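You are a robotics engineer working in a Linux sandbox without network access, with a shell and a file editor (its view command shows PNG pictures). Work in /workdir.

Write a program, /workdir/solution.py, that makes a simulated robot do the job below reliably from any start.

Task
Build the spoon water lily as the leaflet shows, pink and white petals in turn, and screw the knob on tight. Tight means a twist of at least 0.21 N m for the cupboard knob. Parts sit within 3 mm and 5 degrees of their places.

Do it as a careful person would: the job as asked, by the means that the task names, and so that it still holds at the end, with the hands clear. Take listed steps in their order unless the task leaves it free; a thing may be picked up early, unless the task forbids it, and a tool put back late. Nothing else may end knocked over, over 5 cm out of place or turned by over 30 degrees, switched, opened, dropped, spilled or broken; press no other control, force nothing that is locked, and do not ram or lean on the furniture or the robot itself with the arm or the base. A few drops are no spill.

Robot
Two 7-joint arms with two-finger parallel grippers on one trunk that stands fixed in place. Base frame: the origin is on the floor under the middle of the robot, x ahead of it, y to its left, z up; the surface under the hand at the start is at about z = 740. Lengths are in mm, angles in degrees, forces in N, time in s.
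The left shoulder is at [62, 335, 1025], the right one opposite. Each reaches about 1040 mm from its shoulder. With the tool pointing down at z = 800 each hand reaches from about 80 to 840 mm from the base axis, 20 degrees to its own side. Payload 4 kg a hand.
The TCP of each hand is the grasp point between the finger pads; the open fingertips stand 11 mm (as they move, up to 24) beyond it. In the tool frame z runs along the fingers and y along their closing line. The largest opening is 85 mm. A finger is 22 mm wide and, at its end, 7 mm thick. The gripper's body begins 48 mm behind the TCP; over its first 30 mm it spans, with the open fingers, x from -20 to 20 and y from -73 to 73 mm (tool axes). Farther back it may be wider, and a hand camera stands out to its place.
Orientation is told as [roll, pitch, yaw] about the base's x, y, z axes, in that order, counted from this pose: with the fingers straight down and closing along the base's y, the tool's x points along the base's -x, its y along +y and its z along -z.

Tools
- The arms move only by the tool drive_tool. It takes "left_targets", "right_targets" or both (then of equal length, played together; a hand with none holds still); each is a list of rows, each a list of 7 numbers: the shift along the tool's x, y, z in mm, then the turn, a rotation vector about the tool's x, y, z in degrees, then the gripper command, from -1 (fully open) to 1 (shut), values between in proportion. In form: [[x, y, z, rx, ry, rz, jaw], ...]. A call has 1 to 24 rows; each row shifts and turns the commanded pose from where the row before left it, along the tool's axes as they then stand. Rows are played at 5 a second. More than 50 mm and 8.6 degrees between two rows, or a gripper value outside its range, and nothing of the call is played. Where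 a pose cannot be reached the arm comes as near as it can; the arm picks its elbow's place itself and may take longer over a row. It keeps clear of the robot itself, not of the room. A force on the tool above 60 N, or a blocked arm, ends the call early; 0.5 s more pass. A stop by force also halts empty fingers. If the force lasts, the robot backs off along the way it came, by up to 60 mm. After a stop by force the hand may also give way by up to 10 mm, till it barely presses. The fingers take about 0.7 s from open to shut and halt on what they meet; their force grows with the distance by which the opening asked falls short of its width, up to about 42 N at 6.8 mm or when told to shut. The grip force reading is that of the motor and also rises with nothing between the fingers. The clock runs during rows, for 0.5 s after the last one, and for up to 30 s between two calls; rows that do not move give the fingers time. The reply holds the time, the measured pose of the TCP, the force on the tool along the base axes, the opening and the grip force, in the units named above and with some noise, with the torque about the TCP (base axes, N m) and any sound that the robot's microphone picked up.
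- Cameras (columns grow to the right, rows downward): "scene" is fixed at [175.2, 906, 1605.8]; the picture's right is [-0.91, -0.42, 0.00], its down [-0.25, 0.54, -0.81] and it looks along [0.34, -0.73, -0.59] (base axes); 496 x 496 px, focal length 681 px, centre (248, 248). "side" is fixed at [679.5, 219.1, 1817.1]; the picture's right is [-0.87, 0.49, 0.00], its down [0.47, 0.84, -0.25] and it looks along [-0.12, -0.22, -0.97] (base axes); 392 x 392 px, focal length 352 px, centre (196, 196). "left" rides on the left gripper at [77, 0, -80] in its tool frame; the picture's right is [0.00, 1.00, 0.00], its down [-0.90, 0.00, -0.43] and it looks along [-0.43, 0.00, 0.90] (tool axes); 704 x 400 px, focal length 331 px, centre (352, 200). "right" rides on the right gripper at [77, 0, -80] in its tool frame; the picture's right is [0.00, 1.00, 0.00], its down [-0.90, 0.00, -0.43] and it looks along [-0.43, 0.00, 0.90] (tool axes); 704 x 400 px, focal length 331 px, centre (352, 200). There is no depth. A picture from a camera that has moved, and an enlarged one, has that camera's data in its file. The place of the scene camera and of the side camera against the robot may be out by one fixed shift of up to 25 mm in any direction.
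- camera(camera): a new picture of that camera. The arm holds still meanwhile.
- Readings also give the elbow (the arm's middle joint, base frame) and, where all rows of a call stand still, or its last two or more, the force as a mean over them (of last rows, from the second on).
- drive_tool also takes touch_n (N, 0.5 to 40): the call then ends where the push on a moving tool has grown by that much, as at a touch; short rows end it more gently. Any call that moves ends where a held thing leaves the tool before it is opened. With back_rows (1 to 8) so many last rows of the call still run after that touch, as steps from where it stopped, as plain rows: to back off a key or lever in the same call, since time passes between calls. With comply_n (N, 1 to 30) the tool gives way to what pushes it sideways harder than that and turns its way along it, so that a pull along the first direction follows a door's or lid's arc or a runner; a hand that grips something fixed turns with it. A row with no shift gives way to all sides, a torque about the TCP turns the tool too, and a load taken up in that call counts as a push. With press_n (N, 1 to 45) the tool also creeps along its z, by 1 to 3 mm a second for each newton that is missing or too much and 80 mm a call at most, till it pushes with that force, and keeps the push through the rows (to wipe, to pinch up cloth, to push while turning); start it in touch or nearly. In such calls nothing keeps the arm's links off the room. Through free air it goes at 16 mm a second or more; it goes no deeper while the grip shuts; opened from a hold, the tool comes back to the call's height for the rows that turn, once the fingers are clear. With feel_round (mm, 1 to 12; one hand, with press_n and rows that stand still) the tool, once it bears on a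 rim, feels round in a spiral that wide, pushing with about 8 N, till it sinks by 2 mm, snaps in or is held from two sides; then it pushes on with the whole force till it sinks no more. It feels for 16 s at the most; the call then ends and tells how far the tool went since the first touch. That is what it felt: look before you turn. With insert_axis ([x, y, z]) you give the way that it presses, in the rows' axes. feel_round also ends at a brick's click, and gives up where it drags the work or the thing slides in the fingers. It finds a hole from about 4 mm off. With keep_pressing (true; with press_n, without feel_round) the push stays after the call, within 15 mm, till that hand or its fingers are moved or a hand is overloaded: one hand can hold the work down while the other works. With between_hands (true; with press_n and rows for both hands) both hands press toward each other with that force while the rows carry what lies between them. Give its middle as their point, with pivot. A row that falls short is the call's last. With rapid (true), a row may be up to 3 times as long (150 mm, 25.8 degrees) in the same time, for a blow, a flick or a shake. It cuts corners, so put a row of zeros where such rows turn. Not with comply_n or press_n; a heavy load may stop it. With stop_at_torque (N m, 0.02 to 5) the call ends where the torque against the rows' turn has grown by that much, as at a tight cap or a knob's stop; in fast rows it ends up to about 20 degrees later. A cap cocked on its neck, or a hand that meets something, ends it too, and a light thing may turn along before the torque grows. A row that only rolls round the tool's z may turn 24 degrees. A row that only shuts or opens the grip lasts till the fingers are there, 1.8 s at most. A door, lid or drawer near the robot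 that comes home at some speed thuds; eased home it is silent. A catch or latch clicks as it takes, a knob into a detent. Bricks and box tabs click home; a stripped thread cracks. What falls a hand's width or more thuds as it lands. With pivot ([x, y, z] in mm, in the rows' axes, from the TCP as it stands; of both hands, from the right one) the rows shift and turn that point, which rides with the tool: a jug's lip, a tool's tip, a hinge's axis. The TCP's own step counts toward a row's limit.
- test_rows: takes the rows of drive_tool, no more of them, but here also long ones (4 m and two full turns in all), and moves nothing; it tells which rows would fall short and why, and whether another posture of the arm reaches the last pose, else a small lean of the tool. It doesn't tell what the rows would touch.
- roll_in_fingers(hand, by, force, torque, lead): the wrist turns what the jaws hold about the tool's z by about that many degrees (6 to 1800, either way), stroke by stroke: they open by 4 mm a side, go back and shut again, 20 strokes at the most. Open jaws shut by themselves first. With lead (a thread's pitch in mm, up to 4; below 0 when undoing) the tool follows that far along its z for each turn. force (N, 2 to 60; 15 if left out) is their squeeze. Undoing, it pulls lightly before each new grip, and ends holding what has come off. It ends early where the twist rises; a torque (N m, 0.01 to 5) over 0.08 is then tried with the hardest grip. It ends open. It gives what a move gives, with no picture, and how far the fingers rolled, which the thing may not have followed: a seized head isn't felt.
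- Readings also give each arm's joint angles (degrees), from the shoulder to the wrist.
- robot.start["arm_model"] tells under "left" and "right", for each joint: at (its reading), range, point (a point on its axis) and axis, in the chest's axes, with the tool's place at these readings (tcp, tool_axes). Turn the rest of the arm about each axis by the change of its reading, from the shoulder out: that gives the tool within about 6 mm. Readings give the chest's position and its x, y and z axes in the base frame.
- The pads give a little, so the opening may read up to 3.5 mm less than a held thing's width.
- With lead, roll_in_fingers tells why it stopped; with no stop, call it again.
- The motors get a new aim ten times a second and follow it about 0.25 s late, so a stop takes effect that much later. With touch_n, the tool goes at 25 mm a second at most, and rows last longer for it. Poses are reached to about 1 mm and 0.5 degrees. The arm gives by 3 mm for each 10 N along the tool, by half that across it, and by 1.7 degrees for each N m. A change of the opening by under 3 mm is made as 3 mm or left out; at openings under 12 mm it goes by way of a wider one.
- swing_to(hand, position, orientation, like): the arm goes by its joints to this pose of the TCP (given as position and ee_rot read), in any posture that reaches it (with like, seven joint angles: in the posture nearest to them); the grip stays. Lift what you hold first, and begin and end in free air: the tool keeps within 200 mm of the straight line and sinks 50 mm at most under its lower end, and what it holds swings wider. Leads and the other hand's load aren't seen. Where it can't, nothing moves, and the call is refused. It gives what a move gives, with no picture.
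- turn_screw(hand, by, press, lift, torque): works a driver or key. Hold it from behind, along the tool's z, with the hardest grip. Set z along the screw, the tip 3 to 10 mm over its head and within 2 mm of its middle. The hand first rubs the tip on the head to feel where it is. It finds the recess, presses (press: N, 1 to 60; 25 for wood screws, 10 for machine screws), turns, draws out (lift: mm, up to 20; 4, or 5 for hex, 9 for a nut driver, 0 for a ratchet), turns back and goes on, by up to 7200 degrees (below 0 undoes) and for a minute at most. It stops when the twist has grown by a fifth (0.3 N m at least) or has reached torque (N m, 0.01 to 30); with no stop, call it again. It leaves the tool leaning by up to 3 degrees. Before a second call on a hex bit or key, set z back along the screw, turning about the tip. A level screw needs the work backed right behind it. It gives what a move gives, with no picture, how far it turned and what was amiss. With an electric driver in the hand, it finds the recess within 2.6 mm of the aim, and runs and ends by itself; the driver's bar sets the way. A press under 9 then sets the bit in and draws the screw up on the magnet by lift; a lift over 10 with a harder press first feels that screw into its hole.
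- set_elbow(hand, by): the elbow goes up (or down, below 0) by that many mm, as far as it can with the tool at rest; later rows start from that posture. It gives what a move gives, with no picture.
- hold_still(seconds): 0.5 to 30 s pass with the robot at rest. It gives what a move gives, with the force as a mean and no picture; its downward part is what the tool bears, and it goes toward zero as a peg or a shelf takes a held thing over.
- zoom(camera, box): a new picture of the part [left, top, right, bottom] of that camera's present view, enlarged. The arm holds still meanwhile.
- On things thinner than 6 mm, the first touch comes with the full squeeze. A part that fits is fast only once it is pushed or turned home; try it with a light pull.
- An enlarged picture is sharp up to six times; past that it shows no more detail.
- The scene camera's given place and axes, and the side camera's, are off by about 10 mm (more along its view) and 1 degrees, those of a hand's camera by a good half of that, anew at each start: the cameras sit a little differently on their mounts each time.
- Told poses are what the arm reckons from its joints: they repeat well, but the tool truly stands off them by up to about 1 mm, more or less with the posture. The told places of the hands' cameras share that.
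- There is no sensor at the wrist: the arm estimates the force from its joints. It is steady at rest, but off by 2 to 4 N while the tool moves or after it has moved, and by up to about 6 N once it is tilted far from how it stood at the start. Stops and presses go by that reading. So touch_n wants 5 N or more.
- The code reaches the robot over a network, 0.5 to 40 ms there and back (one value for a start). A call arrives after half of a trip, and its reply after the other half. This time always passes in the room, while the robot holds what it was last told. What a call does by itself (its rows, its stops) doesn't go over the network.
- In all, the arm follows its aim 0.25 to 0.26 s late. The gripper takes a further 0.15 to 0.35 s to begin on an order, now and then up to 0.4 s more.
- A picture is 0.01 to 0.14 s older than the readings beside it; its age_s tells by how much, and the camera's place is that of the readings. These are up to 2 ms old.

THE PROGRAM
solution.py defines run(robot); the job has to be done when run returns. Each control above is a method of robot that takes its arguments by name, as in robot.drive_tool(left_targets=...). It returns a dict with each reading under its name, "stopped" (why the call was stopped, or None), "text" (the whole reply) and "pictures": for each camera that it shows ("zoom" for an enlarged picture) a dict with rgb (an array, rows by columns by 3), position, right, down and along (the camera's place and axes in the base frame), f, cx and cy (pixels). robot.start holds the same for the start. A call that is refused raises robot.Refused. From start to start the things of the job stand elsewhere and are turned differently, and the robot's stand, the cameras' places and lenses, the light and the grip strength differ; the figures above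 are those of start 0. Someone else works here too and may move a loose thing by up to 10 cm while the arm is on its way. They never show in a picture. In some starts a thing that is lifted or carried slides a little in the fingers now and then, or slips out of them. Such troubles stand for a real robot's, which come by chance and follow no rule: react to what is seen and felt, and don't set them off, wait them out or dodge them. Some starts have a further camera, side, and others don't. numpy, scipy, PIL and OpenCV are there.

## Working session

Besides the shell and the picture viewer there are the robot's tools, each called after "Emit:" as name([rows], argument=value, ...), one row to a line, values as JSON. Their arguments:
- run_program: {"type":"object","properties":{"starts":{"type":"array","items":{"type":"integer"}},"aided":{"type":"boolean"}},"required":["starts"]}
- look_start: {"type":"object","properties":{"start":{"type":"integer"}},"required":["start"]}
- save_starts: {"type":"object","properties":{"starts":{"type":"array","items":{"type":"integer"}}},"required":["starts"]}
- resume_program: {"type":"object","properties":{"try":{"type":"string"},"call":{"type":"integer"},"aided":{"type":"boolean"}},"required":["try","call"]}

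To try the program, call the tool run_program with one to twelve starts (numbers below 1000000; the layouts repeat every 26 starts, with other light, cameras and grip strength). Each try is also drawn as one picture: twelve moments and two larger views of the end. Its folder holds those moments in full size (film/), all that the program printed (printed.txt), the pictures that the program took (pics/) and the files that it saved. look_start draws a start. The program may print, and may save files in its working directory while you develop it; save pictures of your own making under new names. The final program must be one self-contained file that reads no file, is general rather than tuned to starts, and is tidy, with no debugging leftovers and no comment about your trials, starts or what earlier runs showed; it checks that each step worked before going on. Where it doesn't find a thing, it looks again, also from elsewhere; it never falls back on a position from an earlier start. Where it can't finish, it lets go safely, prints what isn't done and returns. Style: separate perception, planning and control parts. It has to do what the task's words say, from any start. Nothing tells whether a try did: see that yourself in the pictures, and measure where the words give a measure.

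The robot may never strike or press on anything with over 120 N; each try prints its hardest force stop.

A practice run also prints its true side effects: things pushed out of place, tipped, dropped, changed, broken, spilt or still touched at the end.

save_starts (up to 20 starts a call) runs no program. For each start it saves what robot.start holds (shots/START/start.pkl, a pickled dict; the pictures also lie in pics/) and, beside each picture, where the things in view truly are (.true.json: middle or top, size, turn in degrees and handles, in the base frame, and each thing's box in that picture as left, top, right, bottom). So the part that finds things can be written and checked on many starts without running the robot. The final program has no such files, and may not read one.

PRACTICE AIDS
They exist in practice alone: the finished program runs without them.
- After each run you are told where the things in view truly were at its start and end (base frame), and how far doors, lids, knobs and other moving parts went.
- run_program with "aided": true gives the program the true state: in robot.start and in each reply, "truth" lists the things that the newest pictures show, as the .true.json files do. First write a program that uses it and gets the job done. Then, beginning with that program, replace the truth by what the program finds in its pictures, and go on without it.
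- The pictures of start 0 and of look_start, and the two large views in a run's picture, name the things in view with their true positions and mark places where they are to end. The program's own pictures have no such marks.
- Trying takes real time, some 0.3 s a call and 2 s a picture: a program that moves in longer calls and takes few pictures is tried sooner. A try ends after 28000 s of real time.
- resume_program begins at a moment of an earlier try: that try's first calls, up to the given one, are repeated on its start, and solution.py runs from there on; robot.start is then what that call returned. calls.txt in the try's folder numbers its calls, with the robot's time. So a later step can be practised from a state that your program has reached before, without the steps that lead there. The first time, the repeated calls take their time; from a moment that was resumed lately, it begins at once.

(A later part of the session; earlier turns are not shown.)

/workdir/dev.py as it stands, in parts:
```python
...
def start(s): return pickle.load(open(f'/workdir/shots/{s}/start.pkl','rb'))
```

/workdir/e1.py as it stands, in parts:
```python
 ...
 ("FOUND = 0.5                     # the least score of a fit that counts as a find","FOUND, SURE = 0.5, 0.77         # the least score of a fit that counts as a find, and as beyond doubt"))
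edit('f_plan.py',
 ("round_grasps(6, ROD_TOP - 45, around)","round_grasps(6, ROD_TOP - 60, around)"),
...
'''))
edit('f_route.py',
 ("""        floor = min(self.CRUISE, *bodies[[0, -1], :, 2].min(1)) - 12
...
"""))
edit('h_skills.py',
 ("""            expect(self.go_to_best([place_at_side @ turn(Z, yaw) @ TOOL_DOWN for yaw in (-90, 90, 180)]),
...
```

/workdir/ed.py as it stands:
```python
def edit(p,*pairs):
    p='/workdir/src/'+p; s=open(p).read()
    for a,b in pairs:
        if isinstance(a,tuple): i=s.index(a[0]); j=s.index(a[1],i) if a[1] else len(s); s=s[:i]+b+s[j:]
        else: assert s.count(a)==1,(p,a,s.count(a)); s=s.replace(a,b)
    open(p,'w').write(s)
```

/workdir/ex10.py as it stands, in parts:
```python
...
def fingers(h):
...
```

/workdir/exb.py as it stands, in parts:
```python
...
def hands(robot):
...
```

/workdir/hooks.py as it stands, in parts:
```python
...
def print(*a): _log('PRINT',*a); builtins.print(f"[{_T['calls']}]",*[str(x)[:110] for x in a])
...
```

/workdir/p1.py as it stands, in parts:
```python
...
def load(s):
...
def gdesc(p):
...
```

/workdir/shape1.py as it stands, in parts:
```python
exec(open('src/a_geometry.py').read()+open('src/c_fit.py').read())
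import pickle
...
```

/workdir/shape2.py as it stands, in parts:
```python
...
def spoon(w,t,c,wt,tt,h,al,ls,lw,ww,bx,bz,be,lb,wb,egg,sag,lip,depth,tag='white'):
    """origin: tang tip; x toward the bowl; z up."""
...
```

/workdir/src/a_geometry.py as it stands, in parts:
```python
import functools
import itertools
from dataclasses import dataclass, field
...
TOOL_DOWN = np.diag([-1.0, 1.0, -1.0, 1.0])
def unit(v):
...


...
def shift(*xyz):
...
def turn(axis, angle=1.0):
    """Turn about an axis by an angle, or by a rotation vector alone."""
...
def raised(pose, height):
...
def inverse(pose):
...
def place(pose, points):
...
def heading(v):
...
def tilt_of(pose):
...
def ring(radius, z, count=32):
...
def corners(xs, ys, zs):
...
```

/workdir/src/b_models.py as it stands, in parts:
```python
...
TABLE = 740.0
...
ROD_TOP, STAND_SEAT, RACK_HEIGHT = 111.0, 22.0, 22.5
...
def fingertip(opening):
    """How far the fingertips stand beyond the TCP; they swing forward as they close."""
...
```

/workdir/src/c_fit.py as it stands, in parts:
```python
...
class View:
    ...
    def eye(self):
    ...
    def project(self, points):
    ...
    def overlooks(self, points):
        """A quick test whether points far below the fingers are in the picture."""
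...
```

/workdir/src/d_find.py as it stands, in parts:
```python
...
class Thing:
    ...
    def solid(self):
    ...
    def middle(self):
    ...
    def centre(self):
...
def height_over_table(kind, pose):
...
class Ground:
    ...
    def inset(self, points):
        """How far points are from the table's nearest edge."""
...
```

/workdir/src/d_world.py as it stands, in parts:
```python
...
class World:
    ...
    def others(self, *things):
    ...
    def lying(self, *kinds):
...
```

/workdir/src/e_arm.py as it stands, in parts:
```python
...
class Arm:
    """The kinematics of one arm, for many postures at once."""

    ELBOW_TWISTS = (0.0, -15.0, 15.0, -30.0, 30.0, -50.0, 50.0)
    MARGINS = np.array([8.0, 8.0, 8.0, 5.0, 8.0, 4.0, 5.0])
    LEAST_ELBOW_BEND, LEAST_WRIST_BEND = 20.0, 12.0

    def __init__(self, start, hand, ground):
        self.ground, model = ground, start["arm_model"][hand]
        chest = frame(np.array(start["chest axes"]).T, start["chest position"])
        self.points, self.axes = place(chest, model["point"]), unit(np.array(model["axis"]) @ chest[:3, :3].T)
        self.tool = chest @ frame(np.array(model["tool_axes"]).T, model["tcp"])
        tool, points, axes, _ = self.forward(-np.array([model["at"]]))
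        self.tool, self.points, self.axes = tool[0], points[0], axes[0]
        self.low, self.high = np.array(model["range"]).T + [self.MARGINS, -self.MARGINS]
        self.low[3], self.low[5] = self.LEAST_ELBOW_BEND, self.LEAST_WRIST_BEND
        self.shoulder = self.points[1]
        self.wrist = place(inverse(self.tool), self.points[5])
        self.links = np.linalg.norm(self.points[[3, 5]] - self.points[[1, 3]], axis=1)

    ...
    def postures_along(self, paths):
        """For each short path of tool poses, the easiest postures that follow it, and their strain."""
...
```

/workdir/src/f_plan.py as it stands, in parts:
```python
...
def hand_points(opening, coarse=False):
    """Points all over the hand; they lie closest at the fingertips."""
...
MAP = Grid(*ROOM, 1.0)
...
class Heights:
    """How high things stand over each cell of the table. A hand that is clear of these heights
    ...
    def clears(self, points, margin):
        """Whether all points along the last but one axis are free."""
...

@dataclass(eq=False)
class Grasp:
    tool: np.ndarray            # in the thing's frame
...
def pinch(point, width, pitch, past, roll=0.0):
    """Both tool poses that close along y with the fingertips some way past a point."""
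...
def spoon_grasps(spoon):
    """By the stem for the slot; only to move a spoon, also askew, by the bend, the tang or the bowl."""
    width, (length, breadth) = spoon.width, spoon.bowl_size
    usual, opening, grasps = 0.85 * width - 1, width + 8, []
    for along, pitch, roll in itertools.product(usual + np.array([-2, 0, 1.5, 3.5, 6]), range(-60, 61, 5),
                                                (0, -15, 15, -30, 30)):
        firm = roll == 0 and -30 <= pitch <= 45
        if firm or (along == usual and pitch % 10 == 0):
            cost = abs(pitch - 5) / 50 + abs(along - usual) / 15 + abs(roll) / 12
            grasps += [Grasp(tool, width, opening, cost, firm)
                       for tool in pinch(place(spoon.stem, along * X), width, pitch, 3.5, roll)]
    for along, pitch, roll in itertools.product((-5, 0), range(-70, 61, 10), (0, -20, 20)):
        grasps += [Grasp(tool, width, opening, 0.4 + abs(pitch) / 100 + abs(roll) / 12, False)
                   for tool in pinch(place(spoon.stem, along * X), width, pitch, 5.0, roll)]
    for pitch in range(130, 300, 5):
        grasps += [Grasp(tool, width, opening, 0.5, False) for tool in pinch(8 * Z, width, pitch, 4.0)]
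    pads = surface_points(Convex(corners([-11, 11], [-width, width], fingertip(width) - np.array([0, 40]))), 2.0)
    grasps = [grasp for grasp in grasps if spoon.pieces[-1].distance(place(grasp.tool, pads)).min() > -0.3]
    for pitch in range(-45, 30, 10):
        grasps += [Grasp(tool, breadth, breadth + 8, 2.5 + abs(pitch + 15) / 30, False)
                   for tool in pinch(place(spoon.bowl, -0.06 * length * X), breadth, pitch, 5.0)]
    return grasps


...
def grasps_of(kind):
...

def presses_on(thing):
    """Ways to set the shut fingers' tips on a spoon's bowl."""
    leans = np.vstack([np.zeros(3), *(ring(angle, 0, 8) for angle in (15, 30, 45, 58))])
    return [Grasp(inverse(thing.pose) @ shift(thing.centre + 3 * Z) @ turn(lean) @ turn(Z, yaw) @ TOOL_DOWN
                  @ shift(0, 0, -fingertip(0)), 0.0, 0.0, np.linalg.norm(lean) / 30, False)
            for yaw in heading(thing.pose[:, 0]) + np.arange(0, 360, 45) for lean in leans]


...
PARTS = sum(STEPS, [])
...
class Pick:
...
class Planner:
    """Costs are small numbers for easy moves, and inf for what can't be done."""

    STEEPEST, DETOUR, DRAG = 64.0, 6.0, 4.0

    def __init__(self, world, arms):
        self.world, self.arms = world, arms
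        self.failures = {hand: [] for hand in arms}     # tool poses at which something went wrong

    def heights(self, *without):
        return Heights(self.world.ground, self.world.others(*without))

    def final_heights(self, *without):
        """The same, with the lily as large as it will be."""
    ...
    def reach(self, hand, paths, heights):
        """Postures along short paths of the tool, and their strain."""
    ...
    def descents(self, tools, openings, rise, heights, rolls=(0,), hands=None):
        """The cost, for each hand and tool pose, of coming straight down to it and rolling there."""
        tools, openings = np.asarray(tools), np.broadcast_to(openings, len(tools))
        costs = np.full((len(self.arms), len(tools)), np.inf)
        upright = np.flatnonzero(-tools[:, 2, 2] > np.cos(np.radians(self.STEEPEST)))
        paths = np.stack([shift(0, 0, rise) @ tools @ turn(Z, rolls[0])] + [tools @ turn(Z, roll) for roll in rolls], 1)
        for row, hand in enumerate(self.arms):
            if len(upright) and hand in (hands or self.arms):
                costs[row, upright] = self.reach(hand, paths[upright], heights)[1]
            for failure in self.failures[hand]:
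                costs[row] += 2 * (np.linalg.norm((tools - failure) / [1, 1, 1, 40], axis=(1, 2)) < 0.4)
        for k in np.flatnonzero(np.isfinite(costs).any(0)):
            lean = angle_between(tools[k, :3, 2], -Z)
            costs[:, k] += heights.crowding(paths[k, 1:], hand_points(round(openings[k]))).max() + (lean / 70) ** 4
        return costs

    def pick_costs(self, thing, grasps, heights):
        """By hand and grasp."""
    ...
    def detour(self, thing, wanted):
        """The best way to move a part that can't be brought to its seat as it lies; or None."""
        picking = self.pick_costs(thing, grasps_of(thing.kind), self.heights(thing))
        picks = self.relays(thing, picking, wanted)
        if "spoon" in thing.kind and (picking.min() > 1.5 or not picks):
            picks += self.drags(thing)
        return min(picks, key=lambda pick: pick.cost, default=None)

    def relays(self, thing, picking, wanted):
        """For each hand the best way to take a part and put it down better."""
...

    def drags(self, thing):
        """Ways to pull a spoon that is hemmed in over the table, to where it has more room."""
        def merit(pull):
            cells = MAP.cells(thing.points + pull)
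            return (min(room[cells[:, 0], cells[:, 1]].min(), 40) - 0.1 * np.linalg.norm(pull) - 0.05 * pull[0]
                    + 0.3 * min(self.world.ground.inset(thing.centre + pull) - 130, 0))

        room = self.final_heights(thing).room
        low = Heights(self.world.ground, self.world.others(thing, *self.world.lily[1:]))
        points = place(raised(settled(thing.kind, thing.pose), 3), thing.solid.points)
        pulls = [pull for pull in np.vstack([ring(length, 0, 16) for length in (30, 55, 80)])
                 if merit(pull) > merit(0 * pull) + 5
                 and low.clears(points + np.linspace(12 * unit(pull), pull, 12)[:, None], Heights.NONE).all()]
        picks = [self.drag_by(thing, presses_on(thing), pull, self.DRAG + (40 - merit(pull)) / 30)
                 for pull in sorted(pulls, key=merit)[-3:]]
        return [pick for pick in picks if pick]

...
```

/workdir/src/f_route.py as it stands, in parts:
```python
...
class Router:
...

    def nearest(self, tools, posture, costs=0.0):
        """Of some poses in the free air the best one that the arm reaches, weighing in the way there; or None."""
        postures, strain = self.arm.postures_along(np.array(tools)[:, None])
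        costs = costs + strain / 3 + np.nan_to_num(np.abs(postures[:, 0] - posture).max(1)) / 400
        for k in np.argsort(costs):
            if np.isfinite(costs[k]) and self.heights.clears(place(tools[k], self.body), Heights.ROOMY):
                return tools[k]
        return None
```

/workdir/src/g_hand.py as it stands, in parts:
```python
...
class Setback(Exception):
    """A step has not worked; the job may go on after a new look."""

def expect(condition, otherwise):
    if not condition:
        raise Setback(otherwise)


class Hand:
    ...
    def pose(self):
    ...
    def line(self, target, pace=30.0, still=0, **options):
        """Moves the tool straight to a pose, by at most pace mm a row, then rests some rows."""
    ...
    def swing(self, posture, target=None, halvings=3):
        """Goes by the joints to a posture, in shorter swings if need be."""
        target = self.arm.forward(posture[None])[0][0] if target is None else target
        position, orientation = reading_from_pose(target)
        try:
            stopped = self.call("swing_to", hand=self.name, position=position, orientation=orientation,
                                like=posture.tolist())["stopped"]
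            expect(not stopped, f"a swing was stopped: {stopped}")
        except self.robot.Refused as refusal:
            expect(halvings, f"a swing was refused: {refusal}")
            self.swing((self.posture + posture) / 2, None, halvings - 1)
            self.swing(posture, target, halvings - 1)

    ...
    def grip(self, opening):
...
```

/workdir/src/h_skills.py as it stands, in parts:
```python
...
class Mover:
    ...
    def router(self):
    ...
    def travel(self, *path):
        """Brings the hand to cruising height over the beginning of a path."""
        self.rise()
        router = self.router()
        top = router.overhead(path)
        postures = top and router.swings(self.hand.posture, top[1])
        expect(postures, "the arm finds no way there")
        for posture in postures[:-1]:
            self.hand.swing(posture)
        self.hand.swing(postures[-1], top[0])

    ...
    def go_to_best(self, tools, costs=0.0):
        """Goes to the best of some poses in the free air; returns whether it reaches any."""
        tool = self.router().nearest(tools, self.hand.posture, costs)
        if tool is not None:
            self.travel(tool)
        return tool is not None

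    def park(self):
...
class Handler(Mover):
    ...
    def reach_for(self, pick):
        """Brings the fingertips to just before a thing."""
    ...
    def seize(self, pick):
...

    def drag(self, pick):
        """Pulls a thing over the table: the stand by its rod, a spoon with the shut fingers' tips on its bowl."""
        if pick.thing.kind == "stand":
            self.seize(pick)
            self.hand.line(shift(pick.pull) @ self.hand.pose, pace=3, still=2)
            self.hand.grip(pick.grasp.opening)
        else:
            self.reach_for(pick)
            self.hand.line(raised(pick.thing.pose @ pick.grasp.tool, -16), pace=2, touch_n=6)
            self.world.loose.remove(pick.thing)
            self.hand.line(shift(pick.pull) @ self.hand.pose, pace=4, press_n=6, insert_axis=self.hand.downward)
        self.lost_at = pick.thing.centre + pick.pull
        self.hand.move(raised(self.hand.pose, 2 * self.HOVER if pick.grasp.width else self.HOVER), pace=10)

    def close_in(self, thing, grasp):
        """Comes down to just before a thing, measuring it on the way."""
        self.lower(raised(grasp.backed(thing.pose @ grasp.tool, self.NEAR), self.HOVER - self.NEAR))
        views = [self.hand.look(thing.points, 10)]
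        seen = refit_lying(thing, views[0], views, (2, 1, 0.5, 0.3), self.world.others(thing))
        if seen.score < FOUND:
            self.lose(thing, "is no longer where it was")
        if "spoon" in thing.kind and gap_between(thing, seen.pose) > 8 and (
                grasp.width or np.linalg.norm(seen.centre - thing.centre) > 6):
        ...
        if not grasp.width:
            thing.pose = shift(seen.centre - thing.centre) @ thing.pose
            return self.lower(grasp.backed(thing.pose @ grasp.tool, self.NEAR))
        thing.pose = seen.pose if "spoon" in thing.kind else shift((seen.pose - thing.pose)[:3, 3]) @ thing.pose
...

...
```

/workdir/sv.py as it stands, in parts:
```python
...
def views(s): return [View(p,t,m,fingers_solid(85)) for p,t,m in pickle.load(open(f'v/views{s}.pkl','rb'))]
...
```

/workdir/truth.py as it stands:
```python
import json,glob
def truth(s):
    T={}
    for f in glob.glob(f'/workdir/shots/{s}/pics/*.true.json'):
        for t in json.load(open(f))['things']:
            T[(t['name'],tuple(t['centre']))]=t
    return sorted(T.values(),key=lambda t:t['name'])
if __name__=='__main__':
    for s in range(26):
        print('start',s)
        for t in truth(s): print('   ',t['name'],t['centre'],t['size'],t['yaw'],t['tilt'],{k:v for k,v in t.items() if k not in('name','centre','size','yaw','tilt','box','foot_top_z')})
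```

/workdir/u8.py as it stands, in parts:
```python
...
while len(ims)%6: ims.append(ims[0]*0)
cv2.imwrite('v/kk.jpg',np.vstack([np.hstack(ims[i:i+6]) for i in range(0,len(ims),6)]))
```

```bash
cd /workdir; cat > /tmp/e.py <<'EOF'
from ed import edit
edit('a_geometry.py',('import functools\n','import contextlib\nimport functools\n'))
edit('e_arm.py',('''    LEAST_ELBOW_BEND, LEAST_WRIST_BEND = 20.0, 12.0
''','''    LEAST_BENDS = {1: -30.0, 3: 20.0, 5: 12.0}     # of the shoulder, the elbow and the wrist
'''),('''        self.low[3], self.low[5] = self.LEAST_ELBOW_BEND, self.LEAST_WRIST_BEND
''','''        self.low[list(self.LEAST_BENDS)] = list(self.LEAST_BENDS.values())
'''))
edit('f_route.py',(('''    def nearest(self''',None),'''    def ranked(self, tools, posture, costs=0.0):
        """Of some poses in the free air those that the arm reaches, the best first, weighing in the way there."""
        postures, strain = self.arm.postures_along(np.array(tools)[:, None])
        costs = costs + strain / 3 + np.nan_to_num(np.abs(postures[:, 0] - posture).max(1)) / 400
        return (tools[k] for k in np.argsort(costs)
                if np.isfinite(costs[k]) and self.heights.clears(place(tools[k], self.body), Heights.ROOMY))
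'''))
edit('g_hand.py',('''def expect(condition, otherwise):
    if not condition:
        raise Setback(otherwise)
''','''class NoWay(Setback):
    """The arm can't get to where it is wanted."""


def expect(condition, otherwise, setback=Setback):
    if not condition:
        raise setback(otherwise)
'''),('''f"a swing was refused: {refusal}")''','''f"a swing was refused: {refusal}", NoWay)'''))
edit('h_skills.py',('''"the arm finds no way there")''','''"the arm finds no way there", NoWay)'''),
('''        tool = self.router().nearest(tools, self.hand.posture, costs)
        if tool is not None:
            self.travel(tool)
        return tool is not None
''','''        for tool in itertools.islice(self.router().ranked(tools, self.hand.posture, costs), 4):
            with contextlib.suppress(NoWay):
                self.travel(tool)
                return True
        return False
'''))
EOF
PYTHONPATH=/workdir python /tmp/e.py; sed -n 20,60p p1.py; (python p1.py q 0 1 2 3 4 5 6 7 8 9 10 11 12 > v/pa.txt 2>&1 & python p1.py q 13 14 15 16 17 18 19 20 21 22 23 24 25 > v/pb.txt 2>&1; wait); cat v/pa.txt v/pb.txt | cut -c1-330
```

```text
        for n in range(24):
            if not w.lying(*kinds): break
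            t=time.time(); p=(w.built('large hub') and P.clearing_pick()) or P.next_pick(kinds,busy)
            if p is None: out.append(f'STUCK {kinds} {[t.middle.round() for t in w.lying(*kinds)]}'); print(s,' '.join(out)); pickle.dump(([(t.kind,t.pose) for t in w.loose],[(t.kind,t.pose) for t in w.lily],kinds),open(f'v/stuck{s}.pkl','wb')); return
            if verbose: print(s,p.hand[0],p.thing.kind,p.thing.middle.round(),gdesc(p),'direct' if p.direct else 'RELAY','slot',p.seats and p.seats[0].slot,'cost %.1f %.1fs'%(p.cost,time.time()-t),flush=True)
            out.append(f"{p.hand[0] if p.direct else p.hand[0].upper()+('*' if p.seats else '+'+p.thing.kind[0])+('b' if p.grasp.width>20 and 'spoon' in p.thing.kind else '')}{p.cost:.1f}")
            busy=p.hand
            if p.pull is not None: out[-1]+=f'DRAG{p.pull[:2].round()}'; p.thing.pose=shift(p.pull)@p.thing.pose; continue
            w.loose.remove(p.thing)
            if p.direct: w.lily.append(Thing(p.thing.kind,p.seats[0].pose))
            else:
                for n,R in enumerate(P.resting_seats(p.thing.kind,p.seats)):
                    c=P.seat_costs(p.thing.kind,[p.grasp],R,P.heights())[list(P.arms).index(p.hand),0]; k=c.argmin()
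                    if np.isfinite(c.min()): break
                w.loose.append(Thing(p.thing.kind,R[k-k%(3 if n else 5) if 'spoon' in p.thing.kind else k].pose)); out[-1]+='@%.0f'%tilt_of(R[k].pose)
                if verbose: print('     to',R[k].pose[:3,3],'tilt %.0f'%tilt_of(R[k].pose))
        else: out.append('LOOP'); break
        out.append('|')
    print(s,' '.join(out),'%.0fs'%(time.time()-t0),flush=True)
if __name__=='__main__':
    if sys.argv[1]=='v': print(len(hand_points(20)),len(hand_points(20,True)),{k:(len(grasps_of(k)),sum(g.firm for g in grasps_of(k))) for k in('pink spoon','teaspoon','tin','disc')})
    for s in sys.argv[2:]: sim(int(s),sys.argv[1]=='v')
0 r0.4 | r0.0 | R+k0.0@0 r0.4 l0.7 l0.7 l0.8 r1.5 l3.1 L*0.8@25 r0.7 L*3.3@25 r0.7 | r0.0 | r0.8 r1.2 r1.4 r1.6 R*2.0@25 r0.6 R*1.7@25 r0.6 | r0.5 | r0.0 | 30s
1 l0.1 | l0.3 | L+p0.1@25 R+t0.1@25 L+k0.0@0 l0.5 r0.7 r0.4 r0.6 r0.7 l1.2 l1.5 l1.6 | r0.7 | r0.5 r0.5 r0.6 r0.6 r0.7 R*1.5@25 r0.7 | r0.0 | r0.0 | 23s
2 l0.1 | r0.3 | L+p0.1@25 R+t0.9@25 r0.4 l0.7 l0.4 l1.2 l2.9 L*1.1@25 r0.8 L*1.3@25 r0.8 L*1.5@25 r0.8 | r0.0 | r0.4 r0.4 r0.5 r0.6 r1.5 R*2.2@25 r0.6 | r0.3 | r0.0 | 33s
3 l0.1 | r0.3 | L+w0.1@25 l0.4 l0.4 l0.4 l0.4 l0.7 r0.7 l1.2 l2.4 | r0.3 | r0.4 r0.4 r0.5 r0.5 r1.1 R*1.3@25 r0.5 | R*0.8@0 r0.0 | r0.0 | 21s
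4 r0.4 | r0.0 | R+p0.1@25 L+t2.0@25 L+t0.3@25 L+t0.1@25 R+k0.0@0 r0.4 l0.7 l0.4 l0.4 l0.4 l1.0 L*0.9@25 l0.5 L*1.0@25 l0.5 | r0.4 | r0.6 r0.6 r0.6 l0.7 l0.4 R*4.5@72 r0.6 | r0.3 | r0.0 | 36s
5 l0.1 | r0.6 | L+t0.1@25 L+p0.5@25 L+t5.5DRAG[31. 74.] L+t0.8@25 R+k0.5@0 r0.4 r0.4 r0.4 l0.7 l0.4 l0.7 l1.4 L*1.9@25 r1.5 | r0.3 | r0.5 r0.5 r0.9 r1.6 r2.2 STUCK ['teaspoon'] [array([ 784., -304.,  762.])]
6 l0.1 | r0.7 | L+p0.5@25 l0.4 l0.4 l0.4 l0.6 l0.8 l0.9 l1.4 l2.0 | r0.6 | r0.6 r0.9 r0.9 r1.5 r1.5 R+t13.9DRAG[28. 11.] STUCK ['teaspoon'] [array([ 866., -225.,  742.])]
7 l0.1 | r0.6 | L+t0.9@25 R+t0.3@25 L+k0.0@0 L+w0.1@25 l0.4 l0.4 l0.4 l0.4 l0.4 l0.4 l0.5 l1.2 | r0.9 | r0.5 r0.5 r0.7 l0.8 r1.8 R*1.2@25 l0.8 | r0.8 | l0.3 | 21s
8 l0.1 | r0.3 | R+t0.8@25 L+t0.8@25 L+p0.5@25 l0.4 l0.4 l0.4 l0.5 l0.7 l1.1 l1.1 L+p5.2DRAG[39. 39.] STUCK ['pink spoon', 'white spoon'] [array([777., 394., 760.])]
9 r0.4 | r0.0 | L+w0.1@25 R+t0.3@25 R+t0.1@25 r0.5 r0.6 r0.6 l0.7 l0.4 l0.4 l0.4 L+w4.2DRAG[ 21. -51.] l2.3 | r0.4 | r0.5 r0.5 r0.5 r0.6 r2.0 r2.3 | r0.0 | r2.0 | 21s
10 l0.1 | r0.3 | R+t0.1@25 r0.4 r0.4 l0.7 l0.4 l0.4 l1.0 r1.3 l2.6 | r0.3 | r0.4 r0.5 r0.8 r1.0 R*1.2@25 r0.8 R*2.5@25 r0.8 | | r0.0 | 19s
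11 STAND:pink spoonNone left 0.1 11s STAND:stand[-38.97  22.5    0.  ] left 0.3 21s l0.1 | r1.3 | R+t0.1@25 L+p1.8@25 l0.4 l0.4 l0.4 l0.4 l0.5 l0.8 l0.8 l0.8 | r1.5 | l0.7 l0.6 l1.2 R+t4.1DRAG[-80.   0.] r1.6 R*b3.1@25 l0.9 R*0.8@25 l1.0 | r1.0 | R*0.0@0 l0.3 | 47s
12 r0.4 | r0.0 | L+w0.1@25 R+t0.3@25 r0.4 r0.5 r0.5 r0.9 l1.0 r1.3 l1.9 L*1.8@25 r0.7 | r0.0 | r0.4 r0.4 r0.7 r1.0 r1.8 R*3.4@25 r0.6 | r0.3 | r0.0 | 23s
13 l0.1 | r0.6 | L+t0.1@25 R+t1.3@25 L+w0.2@25 L+p0.3@25 l0.4 l0.4 l0.4 l0.5 l0.5 l0.6 l1.0 l2.6 | r0.3 | r0.4 r0.5 l0.8 r1.2 R*1.2@25 r0.6 STUCK ['teaspoon'] [array([ 743., -290.,  732.])]
14 l0.1 | r0.6 | L+w0.1@25 R+t1.3@25 R+t0.1@25 r0.4 r0.4 r0.5 l0.9 l1.2 l1.8 r2.0 r1.7 | r0.0 | r0.4 r0.5 r0.8 R*1.3@25 r0.5 R*1.8@25 r0.6 R*b3.8@25 r0.6 | r0.5 | r0.0 | 26s
15 l0.1 | r0.8 | L+p0.1@25 L+k0.0@0 l0.4 l0.4 l0.4 l0.4 l0.5 l1.1 r1.3 L*1.1@25 l0.5 | r0.3 | r0.4 r0.5 r0.5 r0.8 R*1.6@25 r0.6 R+t4.8DRAG[ 39. -39.] R*1.9@25 r0.6 | r0.3 | r0.0 | 26s
16 l0.1 | r0.3 | R+tb4.1@25 r0.4 r0.4 r0.5 r0.5 l0.9 l0.7 l0.8 L*0.8@25 r0.7 | r0.0 | r0.4 r0.4 r0.6 r1.4 r1.5 R*1.9@25 r0.5 | r0.0 | R*0.5@0 r0.0 | 21s
17 l0.1 | r0.8 | R+t0.1@25 r0.4 l0.7 l0.4 l0.4 l0.9 l0.9 l2.1 L+p4.7DRAG[39. 39.] l0.9 | l0.2 | l0.4 l1.7 r2.9 R*2.2@25 l1.1 R*1.9@25 l1.7 R*1.6@25 l1.7 | r0.8 | R*0.3@0 l0.4 | 31s
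18 l0.1 | r0.3 | R+t0.1@25 L+w0.1@25 l0.4 l0.4 l0.4 l0.4 r0.8 l1.2 L*0.9@25 l0.4 L*1.8@25 l0.4 | r0.3 | r0.5 r0.5 r0.5 r1.8 R*2.1@25 r0.5 R*2.3@25 r0.5 | r0.0 | r0.0 | 26s
19 r0.4 | r0.0 | L+t0.1@25 R+p0.5@25 R+t0.1@25 L+w0.1@25 l0.4 l0.4 l0.4 l0.4 l0.4 r0.7 l2.2 L*1.0@25 l0.5 | l0.0 | l0.4 l0.5 r0.9 r1.1 r2.3 R*2.2@25 l0.9 | r0.3 | r0.0 | 30s
20 l0.1 | r0.6 | R+t0.5@25 R+w0.1@25 r0.4 r0.5 l0.7 l0.4 l0.5 l0.9 l2.1 L*1.5@25 r1.1 | r0.1 | r0.4 r0.5 r0.5 r0.8 r1.4 r1.4 | l0.8 | r0.3 | 17s
21 l0.1 | r0.3 | R+t0.1@25 R+w0.1@25 L+p0.1@25 R+tb3.3@25 r0.4 r0.4 r0.4 r0.4 r0.4 l0.7 l0.4 l0.4 | r0.3 | r0.4 r0.4 r0.5 r0.6 r0.9 R*5.4@167 L*4.9@88 l0.6 | r0.6 | r0.0 | 23s
22 l0.1 | r0.4 | L+p0.1@25 R+t1.5@25 L+t0.1@25 R+k0.0@0 r0.4 r0.4 r0.4 r0.7 l0.7 l0.4 l2.4 l2.4 | r1.1 | r0.4 r0.5 r0.5 r0.5 r0.8 R*1.4@25 r0.6 | r0.0 | r0.0 | 21s
23 l0.1 | r0.3 | L+t0.1@25 l0.4 l0.4 l0.5 l0.7 l1.0 l1.9 L*b4.5@25 l0.5 L*1.8@25 l0.4 | r0.7 | r0.4 r0.5 r0.6 r0.7 l0.8 l0.5 | r0.3 | l0.3 | 19s
24 l0.1 | r0.6 | R+w0.1@25 L+t0.1@25 R+t0.4@25 r0.4 r0.4 l0.7 l0.4 l0.4 l0.6 l2.0 L*1.9@25 l0.4 | r1.2 | r0.5 r0.6 l0.7 r1.5 L*b3.1@25 l0.7 r0.9 | r0.0 | r0.1 | 23s
25 l0.1 | r0.3 | L+p0.2@25 R+t1.0@25 R+t0.4@25 r0.4 r0.4 r0.5 l0.7 l0.4 l0.5 l0.9 l1.3 | r0.3 | r0.4 r0.5 r0.5 r0.6 r0.7 R*2.3@25 r0.7 | r0.3 | r0.0 | 20s
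```

```bash
cd /workdir; cat > u9.py <<'EOF'
from sv import *
ims=[]; cases=[]
for s in range(26):
    if s in(6,13): continue
    w=load(s); P=Planner(w,{h:Arm(start(s),h,w.ground) for h in('left','right')})
    for t in w.lying('pink spoon','white spoon','teaspoon'):
        G=grasps_of(t.kind); H=Heights(w.ground,[x for x in w.things if x.kind not in PARTS[1:]]); c=P.pick_costs(t,G,H).min(0)
        stem=min(x for x,g in zip(c,G) if g.width<20)
        if stem>2.6:
            cases.append((s,w.loose.index(t))); V=[v for v in views(s) if v.overlooks(t.centre[None])[0]]
            v=min(V,key=lambda v:np.linalg.norm(v.project(t.middle)-v.size/2)); u=v.project(t.middle)
            im=cv2.getRectSubPix(v.rgb[:,:,::-1].copy(),(280,280),tuple(map(float,u))); cv2.putText(im,f'{s} {t.middle[:2].round()} t{tilt_of(t.pose):.0f} {stem:.1f} {c.min():.1f}',(2,14),0,.5,(0,0,255),1); ims.append(im)
while len(ims)%6: ims.append(ims[0]*0)
cv2.imwrite('v/kk.jpg',np.vstack([np.hstack(ims[i:i+6]) for i in range(0,len(ims),6)])); pickle.dump(cases,open('v/cases.pkl','wb')); print(cases)
EOF
python u9.py
```

```text
[(0, 13), (5, 17), (5, 18), (8, 19), (8, 20), (9, 11), (11, 5), (12, 17), (14, 18), (15, 21), (16, 11), (17, 20), (21, 19), (23, 16)]
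```

View /workdir/v/kk.jpg

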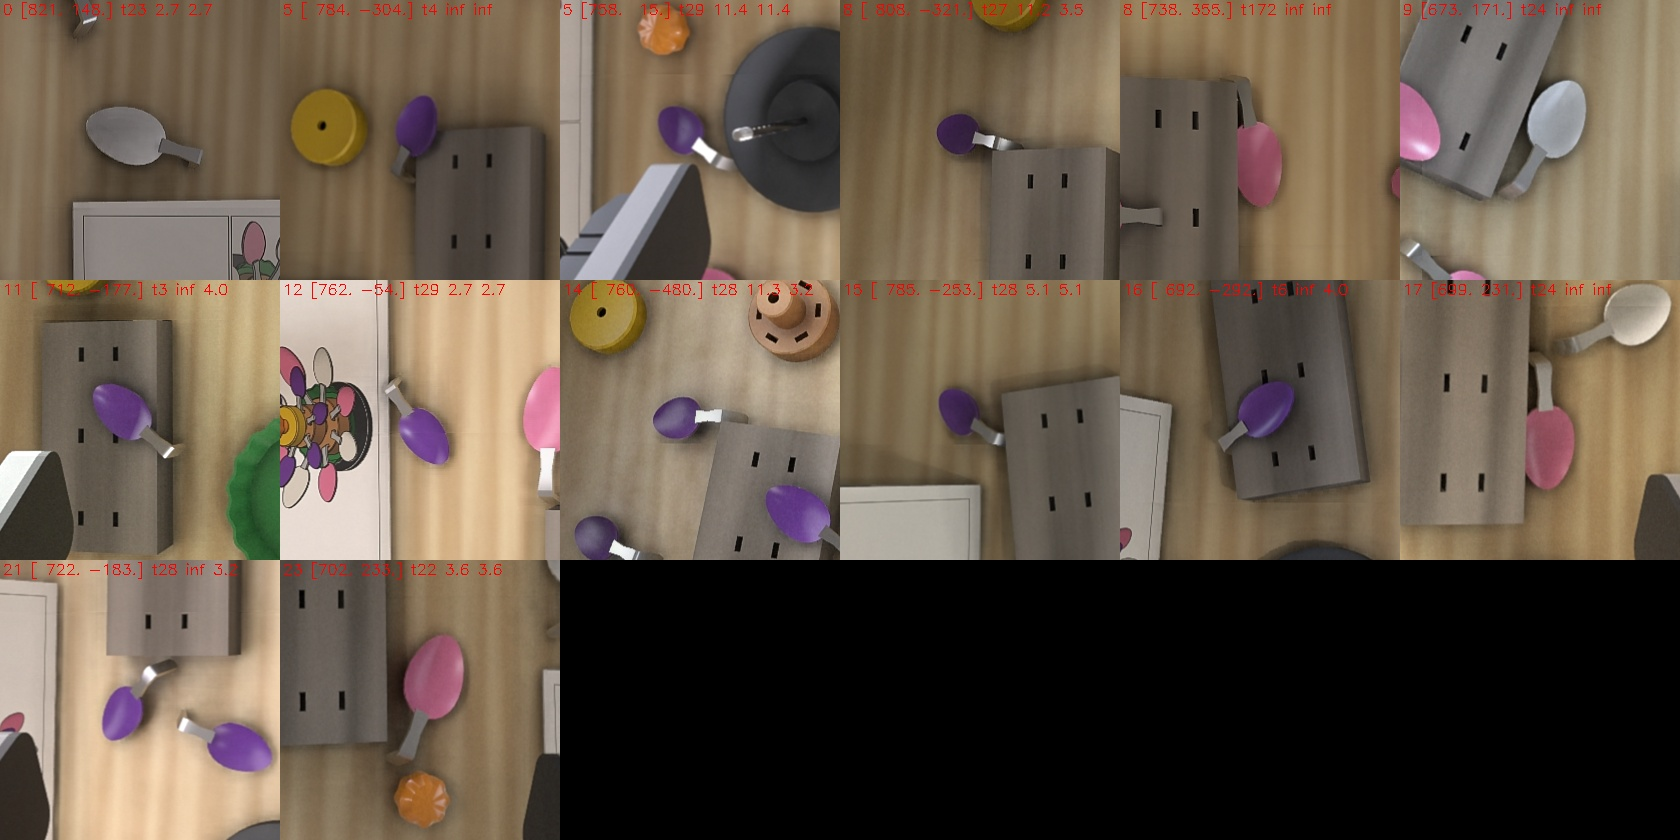

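```bash
cd /workdir; cat > /tmp/e.py <<'EOF'
from ed import edit
edit('f_plan.py',
(('def presses_on(thing):','@dataclass(eq=False)\nclass Seat'),'''def pushers(thing, way, level):
    """Ways to set the shut fingers down behind a spoon's bowl or bend, at a height over the table."""
    tips = corners([-11, 11], [-7, 7], [fingertip(0)])
    leans = np.vstack([np.zeros(3), *(ring(angle, 0, 8) for angle in (18, 36, 52))])
    across, grasps = np.cross(Z, way), []
    for aim, aside in itertools.product([thing.centre, place(thing.pose, thing.solid.bend * Z)], (0, -7, 7)):
        points = thing.points[thing.points[:, 2] > TABLE + level + 2] - aim - aside * across
        ahead = points[np.abs(points @ across) < 13] @ way
        for lean, yaw in itertools.product(leans, range(0, 360, 90)) if len(ahead) else []:
            tool = turn(lean) @ turn(Z, heading(way) + yaw) @ TOOL_DOWN
            foot = place(tool, tips)
            spot = aim + aside * across + (ahead.min() - 6 - (foot @ way).max()) * way - (foot @ across).mean() * across
            tool[:3, 3] = *spot[:2], TABLE + level - foot[:, 2].min()
            cost = np.linalg.norm(lean) / 30 + abs(aside) / 12 + (0.3 if yaw % 180 == 0 else 0)
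            grasps.append(Grasp(inverse(thing.pose) @ tool, 0.0, 0.0, cost, False))
    return grasps


'''),
('''                       for tool in pinch(place(spoon.stem, along * X), width, pitch, 3.5, roll)]
    for along, pitch, roll in itertools.product((-5, 0), range(-70, 61, 10), (0, -20, 20)):
        grasps += [Grasp(tool, width, opening, 0.4 + abs(pitch) / 100 + abs(roll) / 12, False)
                   for tool in pinch(place(spoon.stem, along * X), width, pitch, 5.0, roll)]
''','''                       for tool in pinch(place(spoon.stem, along * X), width, pitch, 3.5 + abs(roll) / 9, roll)]
    for along, pitch, roll in itertools.product((-8, -5, 0), range(-70, 61, 10), (0, -20, 20)):
        grasps += [Grasp(tool, width, opening, 0.4 + abs(pitch) / 100 + abs(roll) / 12 + (along < -6), False)
                   for tool in pinch(place(spoon.stem, along * X), width, pitch, 5.5 - along / 3 + abs(roll) / 9, roll)]
'''),
('''    STEEPEST, DETOUR, DRAG = 64.0, 6.0, 4.0''','''    STEEPEST, DETOUR, PUSH = 64.0, 6.0, 4.5'''),
('''                costs[row] += 2 * (np.linalg.norm((tools - failure) / [1, 1, 1, 40], axis=(1, 2)) < 0.4)
''','''                gaps = (tools - failure) / [1, 1, 1, 40]
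                costs[row] += (np.linalg.norm(gaps, axis=(1, 2)) < 0.4) + (np.linalg.norm(gaps[..., 3], axis=1) < 0.6)
'''),
('''            picks += self.drags(thing)
''','''            picks += self.pushes(thing)
'''),
(('    def drags(self, thing):',None),'''    def pushes(self, thing):
        """Ways to push a spoon that is hemmed in over the table, to where it has more room."""
        def merit(pull):
            cells = MAP.cells(spine + pull)
            return (min(room[cells[:, 0], cells[:, 1]].min(), 55) - 0.1 * np.linalg.norm(pull) - 0.05 * pull[0]
                    + 0.3 * min(self.world.ground.inset(thing.centre + pull) - 130, 0))

        def is_free(pull):
            return low.clears(spine + np.linspace(10 * unit(pull), pull, 20)[:, None], Heights.NONE).all()

        bend = place(thing.pose, thing.solid.bend * Z)
        spine, room = np.linspace(bend, thing.centre + 0.3 * (thing.centre - bend), 6), self.final_heights(thing).room
        spine[:, 2] = np.maximum(spine[:, 2] + 2, TABLE + 8)
        spoons = self.world.lying("pink spoon", "white spoon", "teaspoon")
        low, picks = Heights(self.world.ground, self.world.others(*spoons, *self.world.lily[1:])), []
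        pulls = [max(filter(is_free, np.outer((30, 50, 75, 100, 130), way)), key=merit, default=0 * way)
                 for way in ring(1, 0, 32)]
        for pull in sorted(pulls, key=merit, reverse=True):
            cost = self.PUSH + (50 - merit(pull)) / 25
            if merit(pull) > merit(0 * pull) + 3 and all(cost + 0.5 < pick.cost for pick in picks):
                ways = [pushers(thing, unit(pull), level) for level in (2.0, RACK_HEIGHT + 2)]
                picks += filter(None, [self.drag_by(thing, sum(ways, []), pull + 6 * unit(pull), cost)])
        return picks

    def drag_by(self, thing, grasps, pull, cost):
        """The best of these grasps for one pull or push; or None."""
        heights, opening = self.heights(thing), grasps[0].opening
        tools = thing.pose @ np.array([grasp.tool for grasp in grasps])
        stations = [(shift(share * pull), heights) for share in np.linspace(1, 0, 7)]
        crowding = np.zeros(len(tools)) if opening else self.heights().crowding(tools, hand_points(0))
        for move, _ in stations:
            some = crowding < 5
            crowding[some] = np.maximum(crowding[some], heights.crowding(move @ tools[some], hand_points(round(opening))))
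        costs = crowding + [cost + grasp.cost for grasp in grasps]
        best = [k for k in np.argsort(costs)[:60] if crowding[k] < 5]
        if not best:
            return None
        costs = costs[best] + sum(self.descents(move @ tools[best], opening, 35.0, heights) - heights.crowding(
            move @ tools[best], hand_points(round(opening))) for move in (np.eye(4), shift(pull))) / 2
        hand, grasp = np.unravel_index(costs.argmin(), costs.shape)
        if np.isfinite(costs.min()):
            return Pick(list(self.arms)[hand], thing, grasps[best[grasp]], [], False, costs.min(), pull)
        return None
'''))
edit('h_skills.py',
(('    def drag(self, pick):','    def close_in'),'''    def drag(self, pick):
        """Moves a thing over the table: pulls the stand by its rod, or pushes a spoon with the shut fingers."""
        hand, thing = self.hands[pick.hand], pick.thing
        if thing.kind == "stand":
            self.seize(pick)
            hand.line(shift(pick.pull) @ hand.pose, pace=3, still=2)
            hand.grip(pick.grasp.opening)
        else:
            self.reach_for(pick)
            hand.move(thing.pose @ pick.grasp.tool, pace=2, still=1, touch_n=7)
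            self.world.loose.remove(thing)
            hand.line(shift(pick.pull) @ thing.pose @ pick.grasp.tool, pace=4, touch_n=9)
            hand.line(shift(-5 * unit(pick.pull)) @ hand.pose, pace=5, touch_n=9)
            self.planner.failures[hand.name].append(self.aim)
        self.aim, self.lost_at = None, thing.centre + pick.pull
        hand.move(raised(hand.pose, 2 * self.HOVER if pick.grasp.width else self.HOVER), pace=10)

'''),
('''            thing.pose = shift(seen.centre - thing.centre) @ thing.pose
''','''            thing.pose = shift((seen.centre - thing.centre) * [1, 1, 0]) @ thing.pose
'''))
EOF
PYTHONPATH=/workdir python /tmp/e.py; cat > u10.py <<'EOF'
from sv import *
ims=[]
for s,i in pickle.load(open('v/cases.pkl','rb')):
    w=load(s); P=Planner(w,{h:Arm(start(s),h,w.ground) for h in('left','right')}); t=w.loose[i]
    w.loose=[x for x in w.loose if x is t or x.kind not in (PARTS[1:5] if t.kind!='teaspoon' else PARTS[1:7])]
    st,=w.lying('stand'); w.loose.remove(st); w.lily.append(st)
    t0=time.time(); ps=P.pushes(t); t1=time.time()-t0; p=min(ps,key=lambda p:p.cost,default=None)
    r=P.relays(t,P.pick_costs(t,grasps_of(t.kind),P.heights(t)),[]); r=min(r,key=lambda p:p.cost,default=None)
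    print(s,t.kind,'push',p and (round(p.cost,1),p.hand,p.pull.round(),gdesc(p)[-7:]),'%.0fs'%t1,'relay',r and (round(r.cost,1),gdesc(r)),flush=True)
    V=[v for v in views(s) if v.overlooks(t.centre[None])[0]]
    v=min(V,key=lambda v:np.linalg.norm(v.project(t.middle)-v.size/2)); u=v.project(t.middle); im=v.rgb[:,:,::-1].copy()
    if p:
        for sh,c in((0,(0,255,0)),(1,(255,0,0))): cv2.polylines(im,[v.project(place(shift(sh*p.pull)@t.pose@p.grasp.tool,corners([-11,11],[-7,7],[fingertip(0)])[[0,1,3,2]])).round().astype(np.int32)],True,c,2)
    im=cv2.getRectSubPix(im,(340,340),tuple(map(float,u))); cv2.putText(im,f'{s}',(2,14),0,.5,(0,0,255),1); ims.append(im)
while len(ims)%5: ims.append(ims[0]*0)
cv2.imwrite('v/kk.jpg',np.vstack([np.hstack(ims[i:i+5]) for i in range(0,len(ims),5)]))
EOF
python u10.py
```

```text
0 white spoon push (np.float64(5.5), 'left', array([20., 30.,  0.]), 'lean 18') 5s relay (np.float64(2.9), 'pitch   12 roll -29 w10 lean 36')
5 teaspoon push None 5s relay None
5 teaspoon push (np.float64(6.5), 'left', array([ 21., 104.,   0.]), 'lean 18') 1s relay None
8 teaspoon push (np.float64(5.6), 'right', array([-126.,  -52.,    0.]), 'lean 18') 6s relay (np.float64(3.5), 'pitch  -45 roll  -0 w28 lean 18')
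8 pink spoon push (np.float64(5.2), 'left', array([  0., 136.,   0.]), 'lean  0') 9s relay None
9 white spoon push (np.float64(5.9), 'left', array([ -21., -104.,    0.]), 'lean 18') 5s relay None
11 teaspoon push (np.float64(6.1), 'right', array([ -27., -133.,    0.]), 'lean 18') 7s relay (np.float64(4.1), 'pitch   -5 roll  -0 w28 lean  4')
12 teaspoon push (np.float64(6.3), 'left', array([-31., -75.,   0.]), 'lean 18') 5s relay (np.float64(8.1), 'pitch    5 roll  -0 w 8 lean 34')
14 teaspoon push (np.float64(5.5), 'right', array([-57., -57.,   0.]), 'lean 18') 6s relay (np.float64(3.2), 'pitch  -35 roll  -0 w28 lean  7')
15 teaspoon push (np.float64(6.0), 'right', array([ -21., -104.,    0.]), 'lean 18') 3s relay None
16 teaspoon push (np.float64(6.5), 'right', array([-133.,  -27.,    0.]), 'lean  0') 5s relay (np.float64(4.1), 'pitch   -5 roll  -0 w28 lean  3')
17 pink spoon push (np.float64(6.7), 'left', array([ 27., 133.,   0.]), 'lean  0') 2s relay None
21 teaspoon push (np.float64(6.2), 'right', array([-30.,  20.,   0.]), 'lean  0') 3s relay (np.float64(3.2), 'pitch  -35 roll  -0 w28 lean 11')
23 pink spoon push (np.float64(6.5), 'left', array([47., 31.,  0.]), 'lean  0') 3s relay (np.float64(4.1), 'pitch   -5 roll  -0 w38 lean 17')
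```

View /workdir/v/kk.jpg

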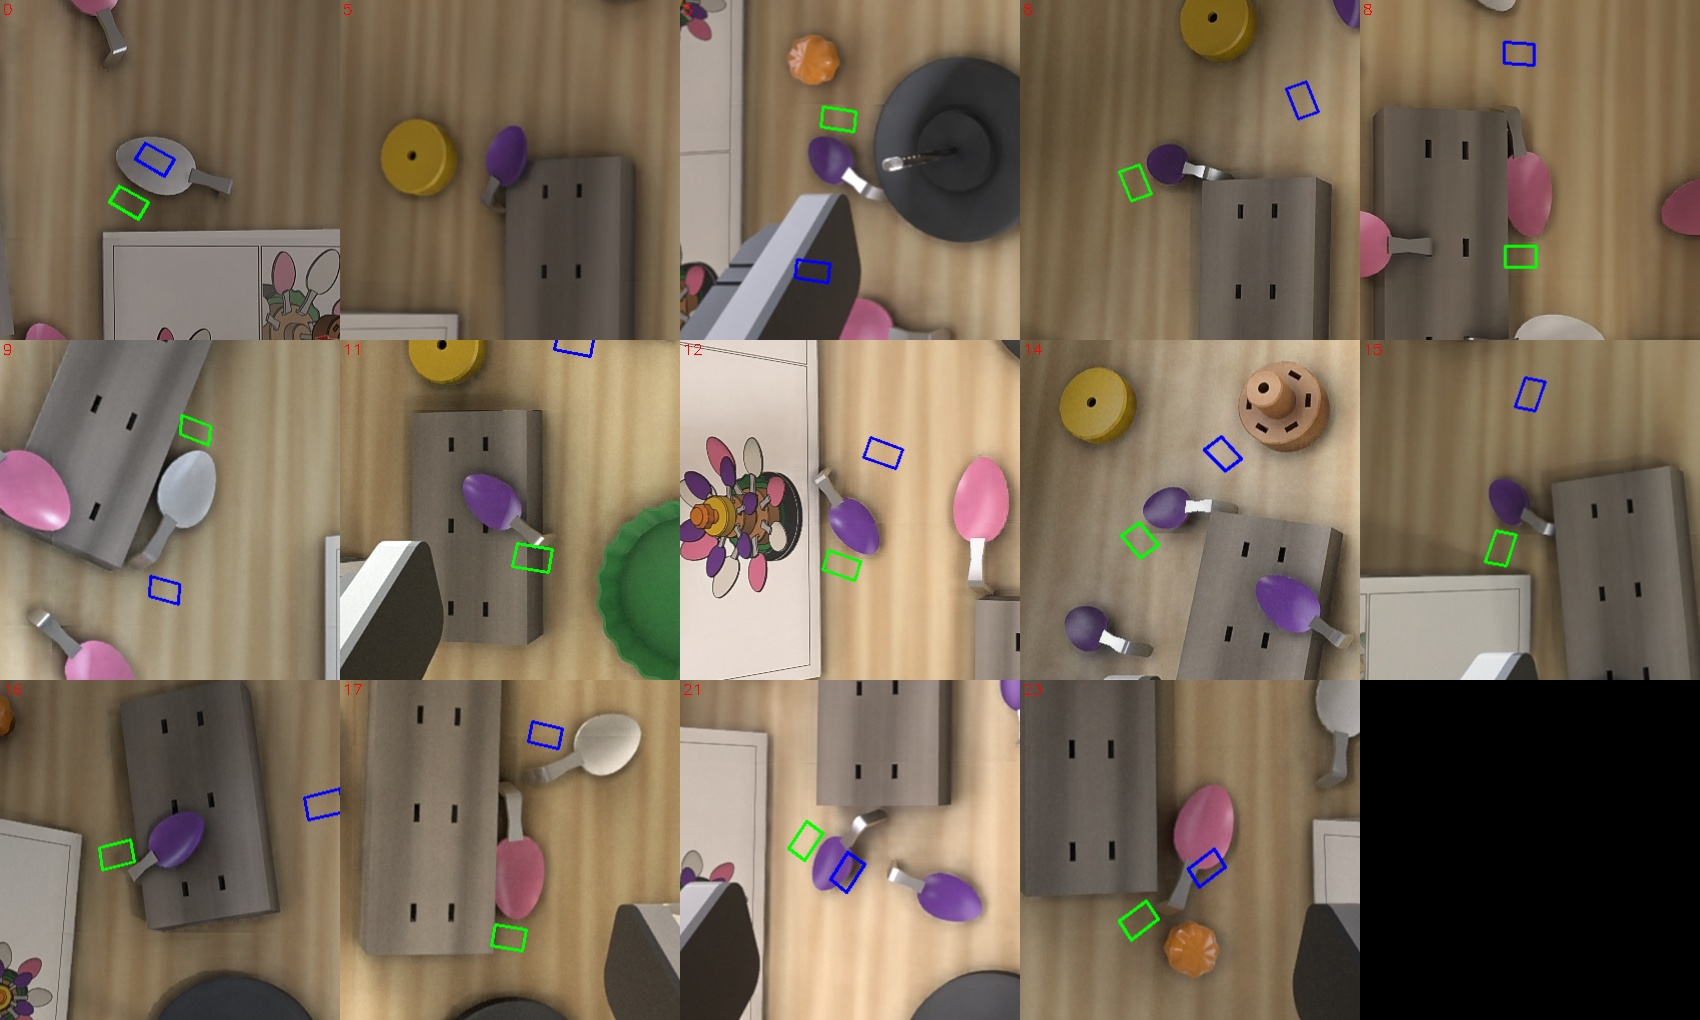

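```bash
cd /workdir; cat > u11.py <<'EOF'
from sv import *
s,i=5,17
w=load(s); P=Planner(w,{h:Arm(start(s),h,w.ground) for h in('left','right')}); t=w.loose[i]
for x in w.things:
    if np.linalg.norm(x.middle-t.middle)<330: print(x.kind,x.pose[:3,3],round(heading(x.pose[:,0])),x.middle)
w.loose=[x for x in w.loose if x is t or x.kind not in PARTS[1:7]]
print(t.centre,height_over_table(t.kind,t.pose),w.ground.edges)
H=P.heights(t); c=MAP.cells(t.middle); img=np.clip(H.top[c[0]-200:c[0]+200,c[1]-200:c[1]+200],0,60)/60*255
cv2.imwrite('v/kk.jpg',cv2.resize(img,None,fx=2,fy=2))
G=grasps_of(t.kind); tools=np.array([t.pose@g.tool for g in G]); cr=np.array([H.crowding([T],hand_points(round(g.opening)))[0] for T,g in zip(tools,G)])
print([(round(g.width),c_) for g,c_ in zip(G,cr) if np.isfinite(c_)][:30])
for h in P.arms: print(h,np.isfinite(P.reach(h,np.stack([shift(0,0,35)@tools,tools],1),H)[1]).mean())
EOF
python u11.py
```

```text
teaspoon [ 558.23 -137.08  741.06] 91 [ 557.91 -104.12  742.48]
small hub [ 714.43 -450.55  739.2 ] 13 [ 714.46 -450.72  760.7 ]
large hub [ 506.59 -406.47  739.94] 19 [ 506.77 -406.47  755.94]
teaspoon [ 630.72 -407.28  739.56] 62 [ 645.75 -377.98  741.57]
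disc [ 866.48 -319.36  739.3 ] -2 [ 866.63 -319.36  745.45]
stand [675.65  -0.56 741.3 ] -2 [675.3   -0.59 796.8 ]
teaspoon [ 801.64 -282.56  744.38] -127 [ 783.88 -304.03  762.06]
teaspoon [730.54  32.84 741.14] -29 [758.11  14.76 742.47]
tin [ 582.8  -220.56  738.8 ] 18 [ 582.59 -220.41  746.45]
knob [775.72 -59.5  740.07] 42 [775.69 -59.51 753.07]
[ 777.89 -310.6   774.37] 4.211314460241283 [[   -1.      -0.02   226.35]
 [    1.      -0.   -1032.5 ]
 [   -1.       0.     232.5 ]
 [   -1.       0.     233.98]
 [   -0.71     0.71  -350.02]
 [    0.       1.    -822.5 ]
 [    0.12     0.99  -919.41]
 [   -0.14     0.99  -699.33]
 [    1.      -0.05 -1056.43]
 [    0.16    -0.99  -738.56]
 [   -0.02    -1.    -571.89]
 [   -0.15     0.99  -692.05]
 [   -0.15     0.99  -693.62]
 [    0.08    -1.    -657.29]
 [   -0.      -1.    -587.5 ]]
[]
left 0.0
right 0.2641509433962264[ WARN:0@0.295] global loadsave.cpp:1063 imwrite_ Unsupported depth image for selected encoder is fallbacked to CV_8U.
```

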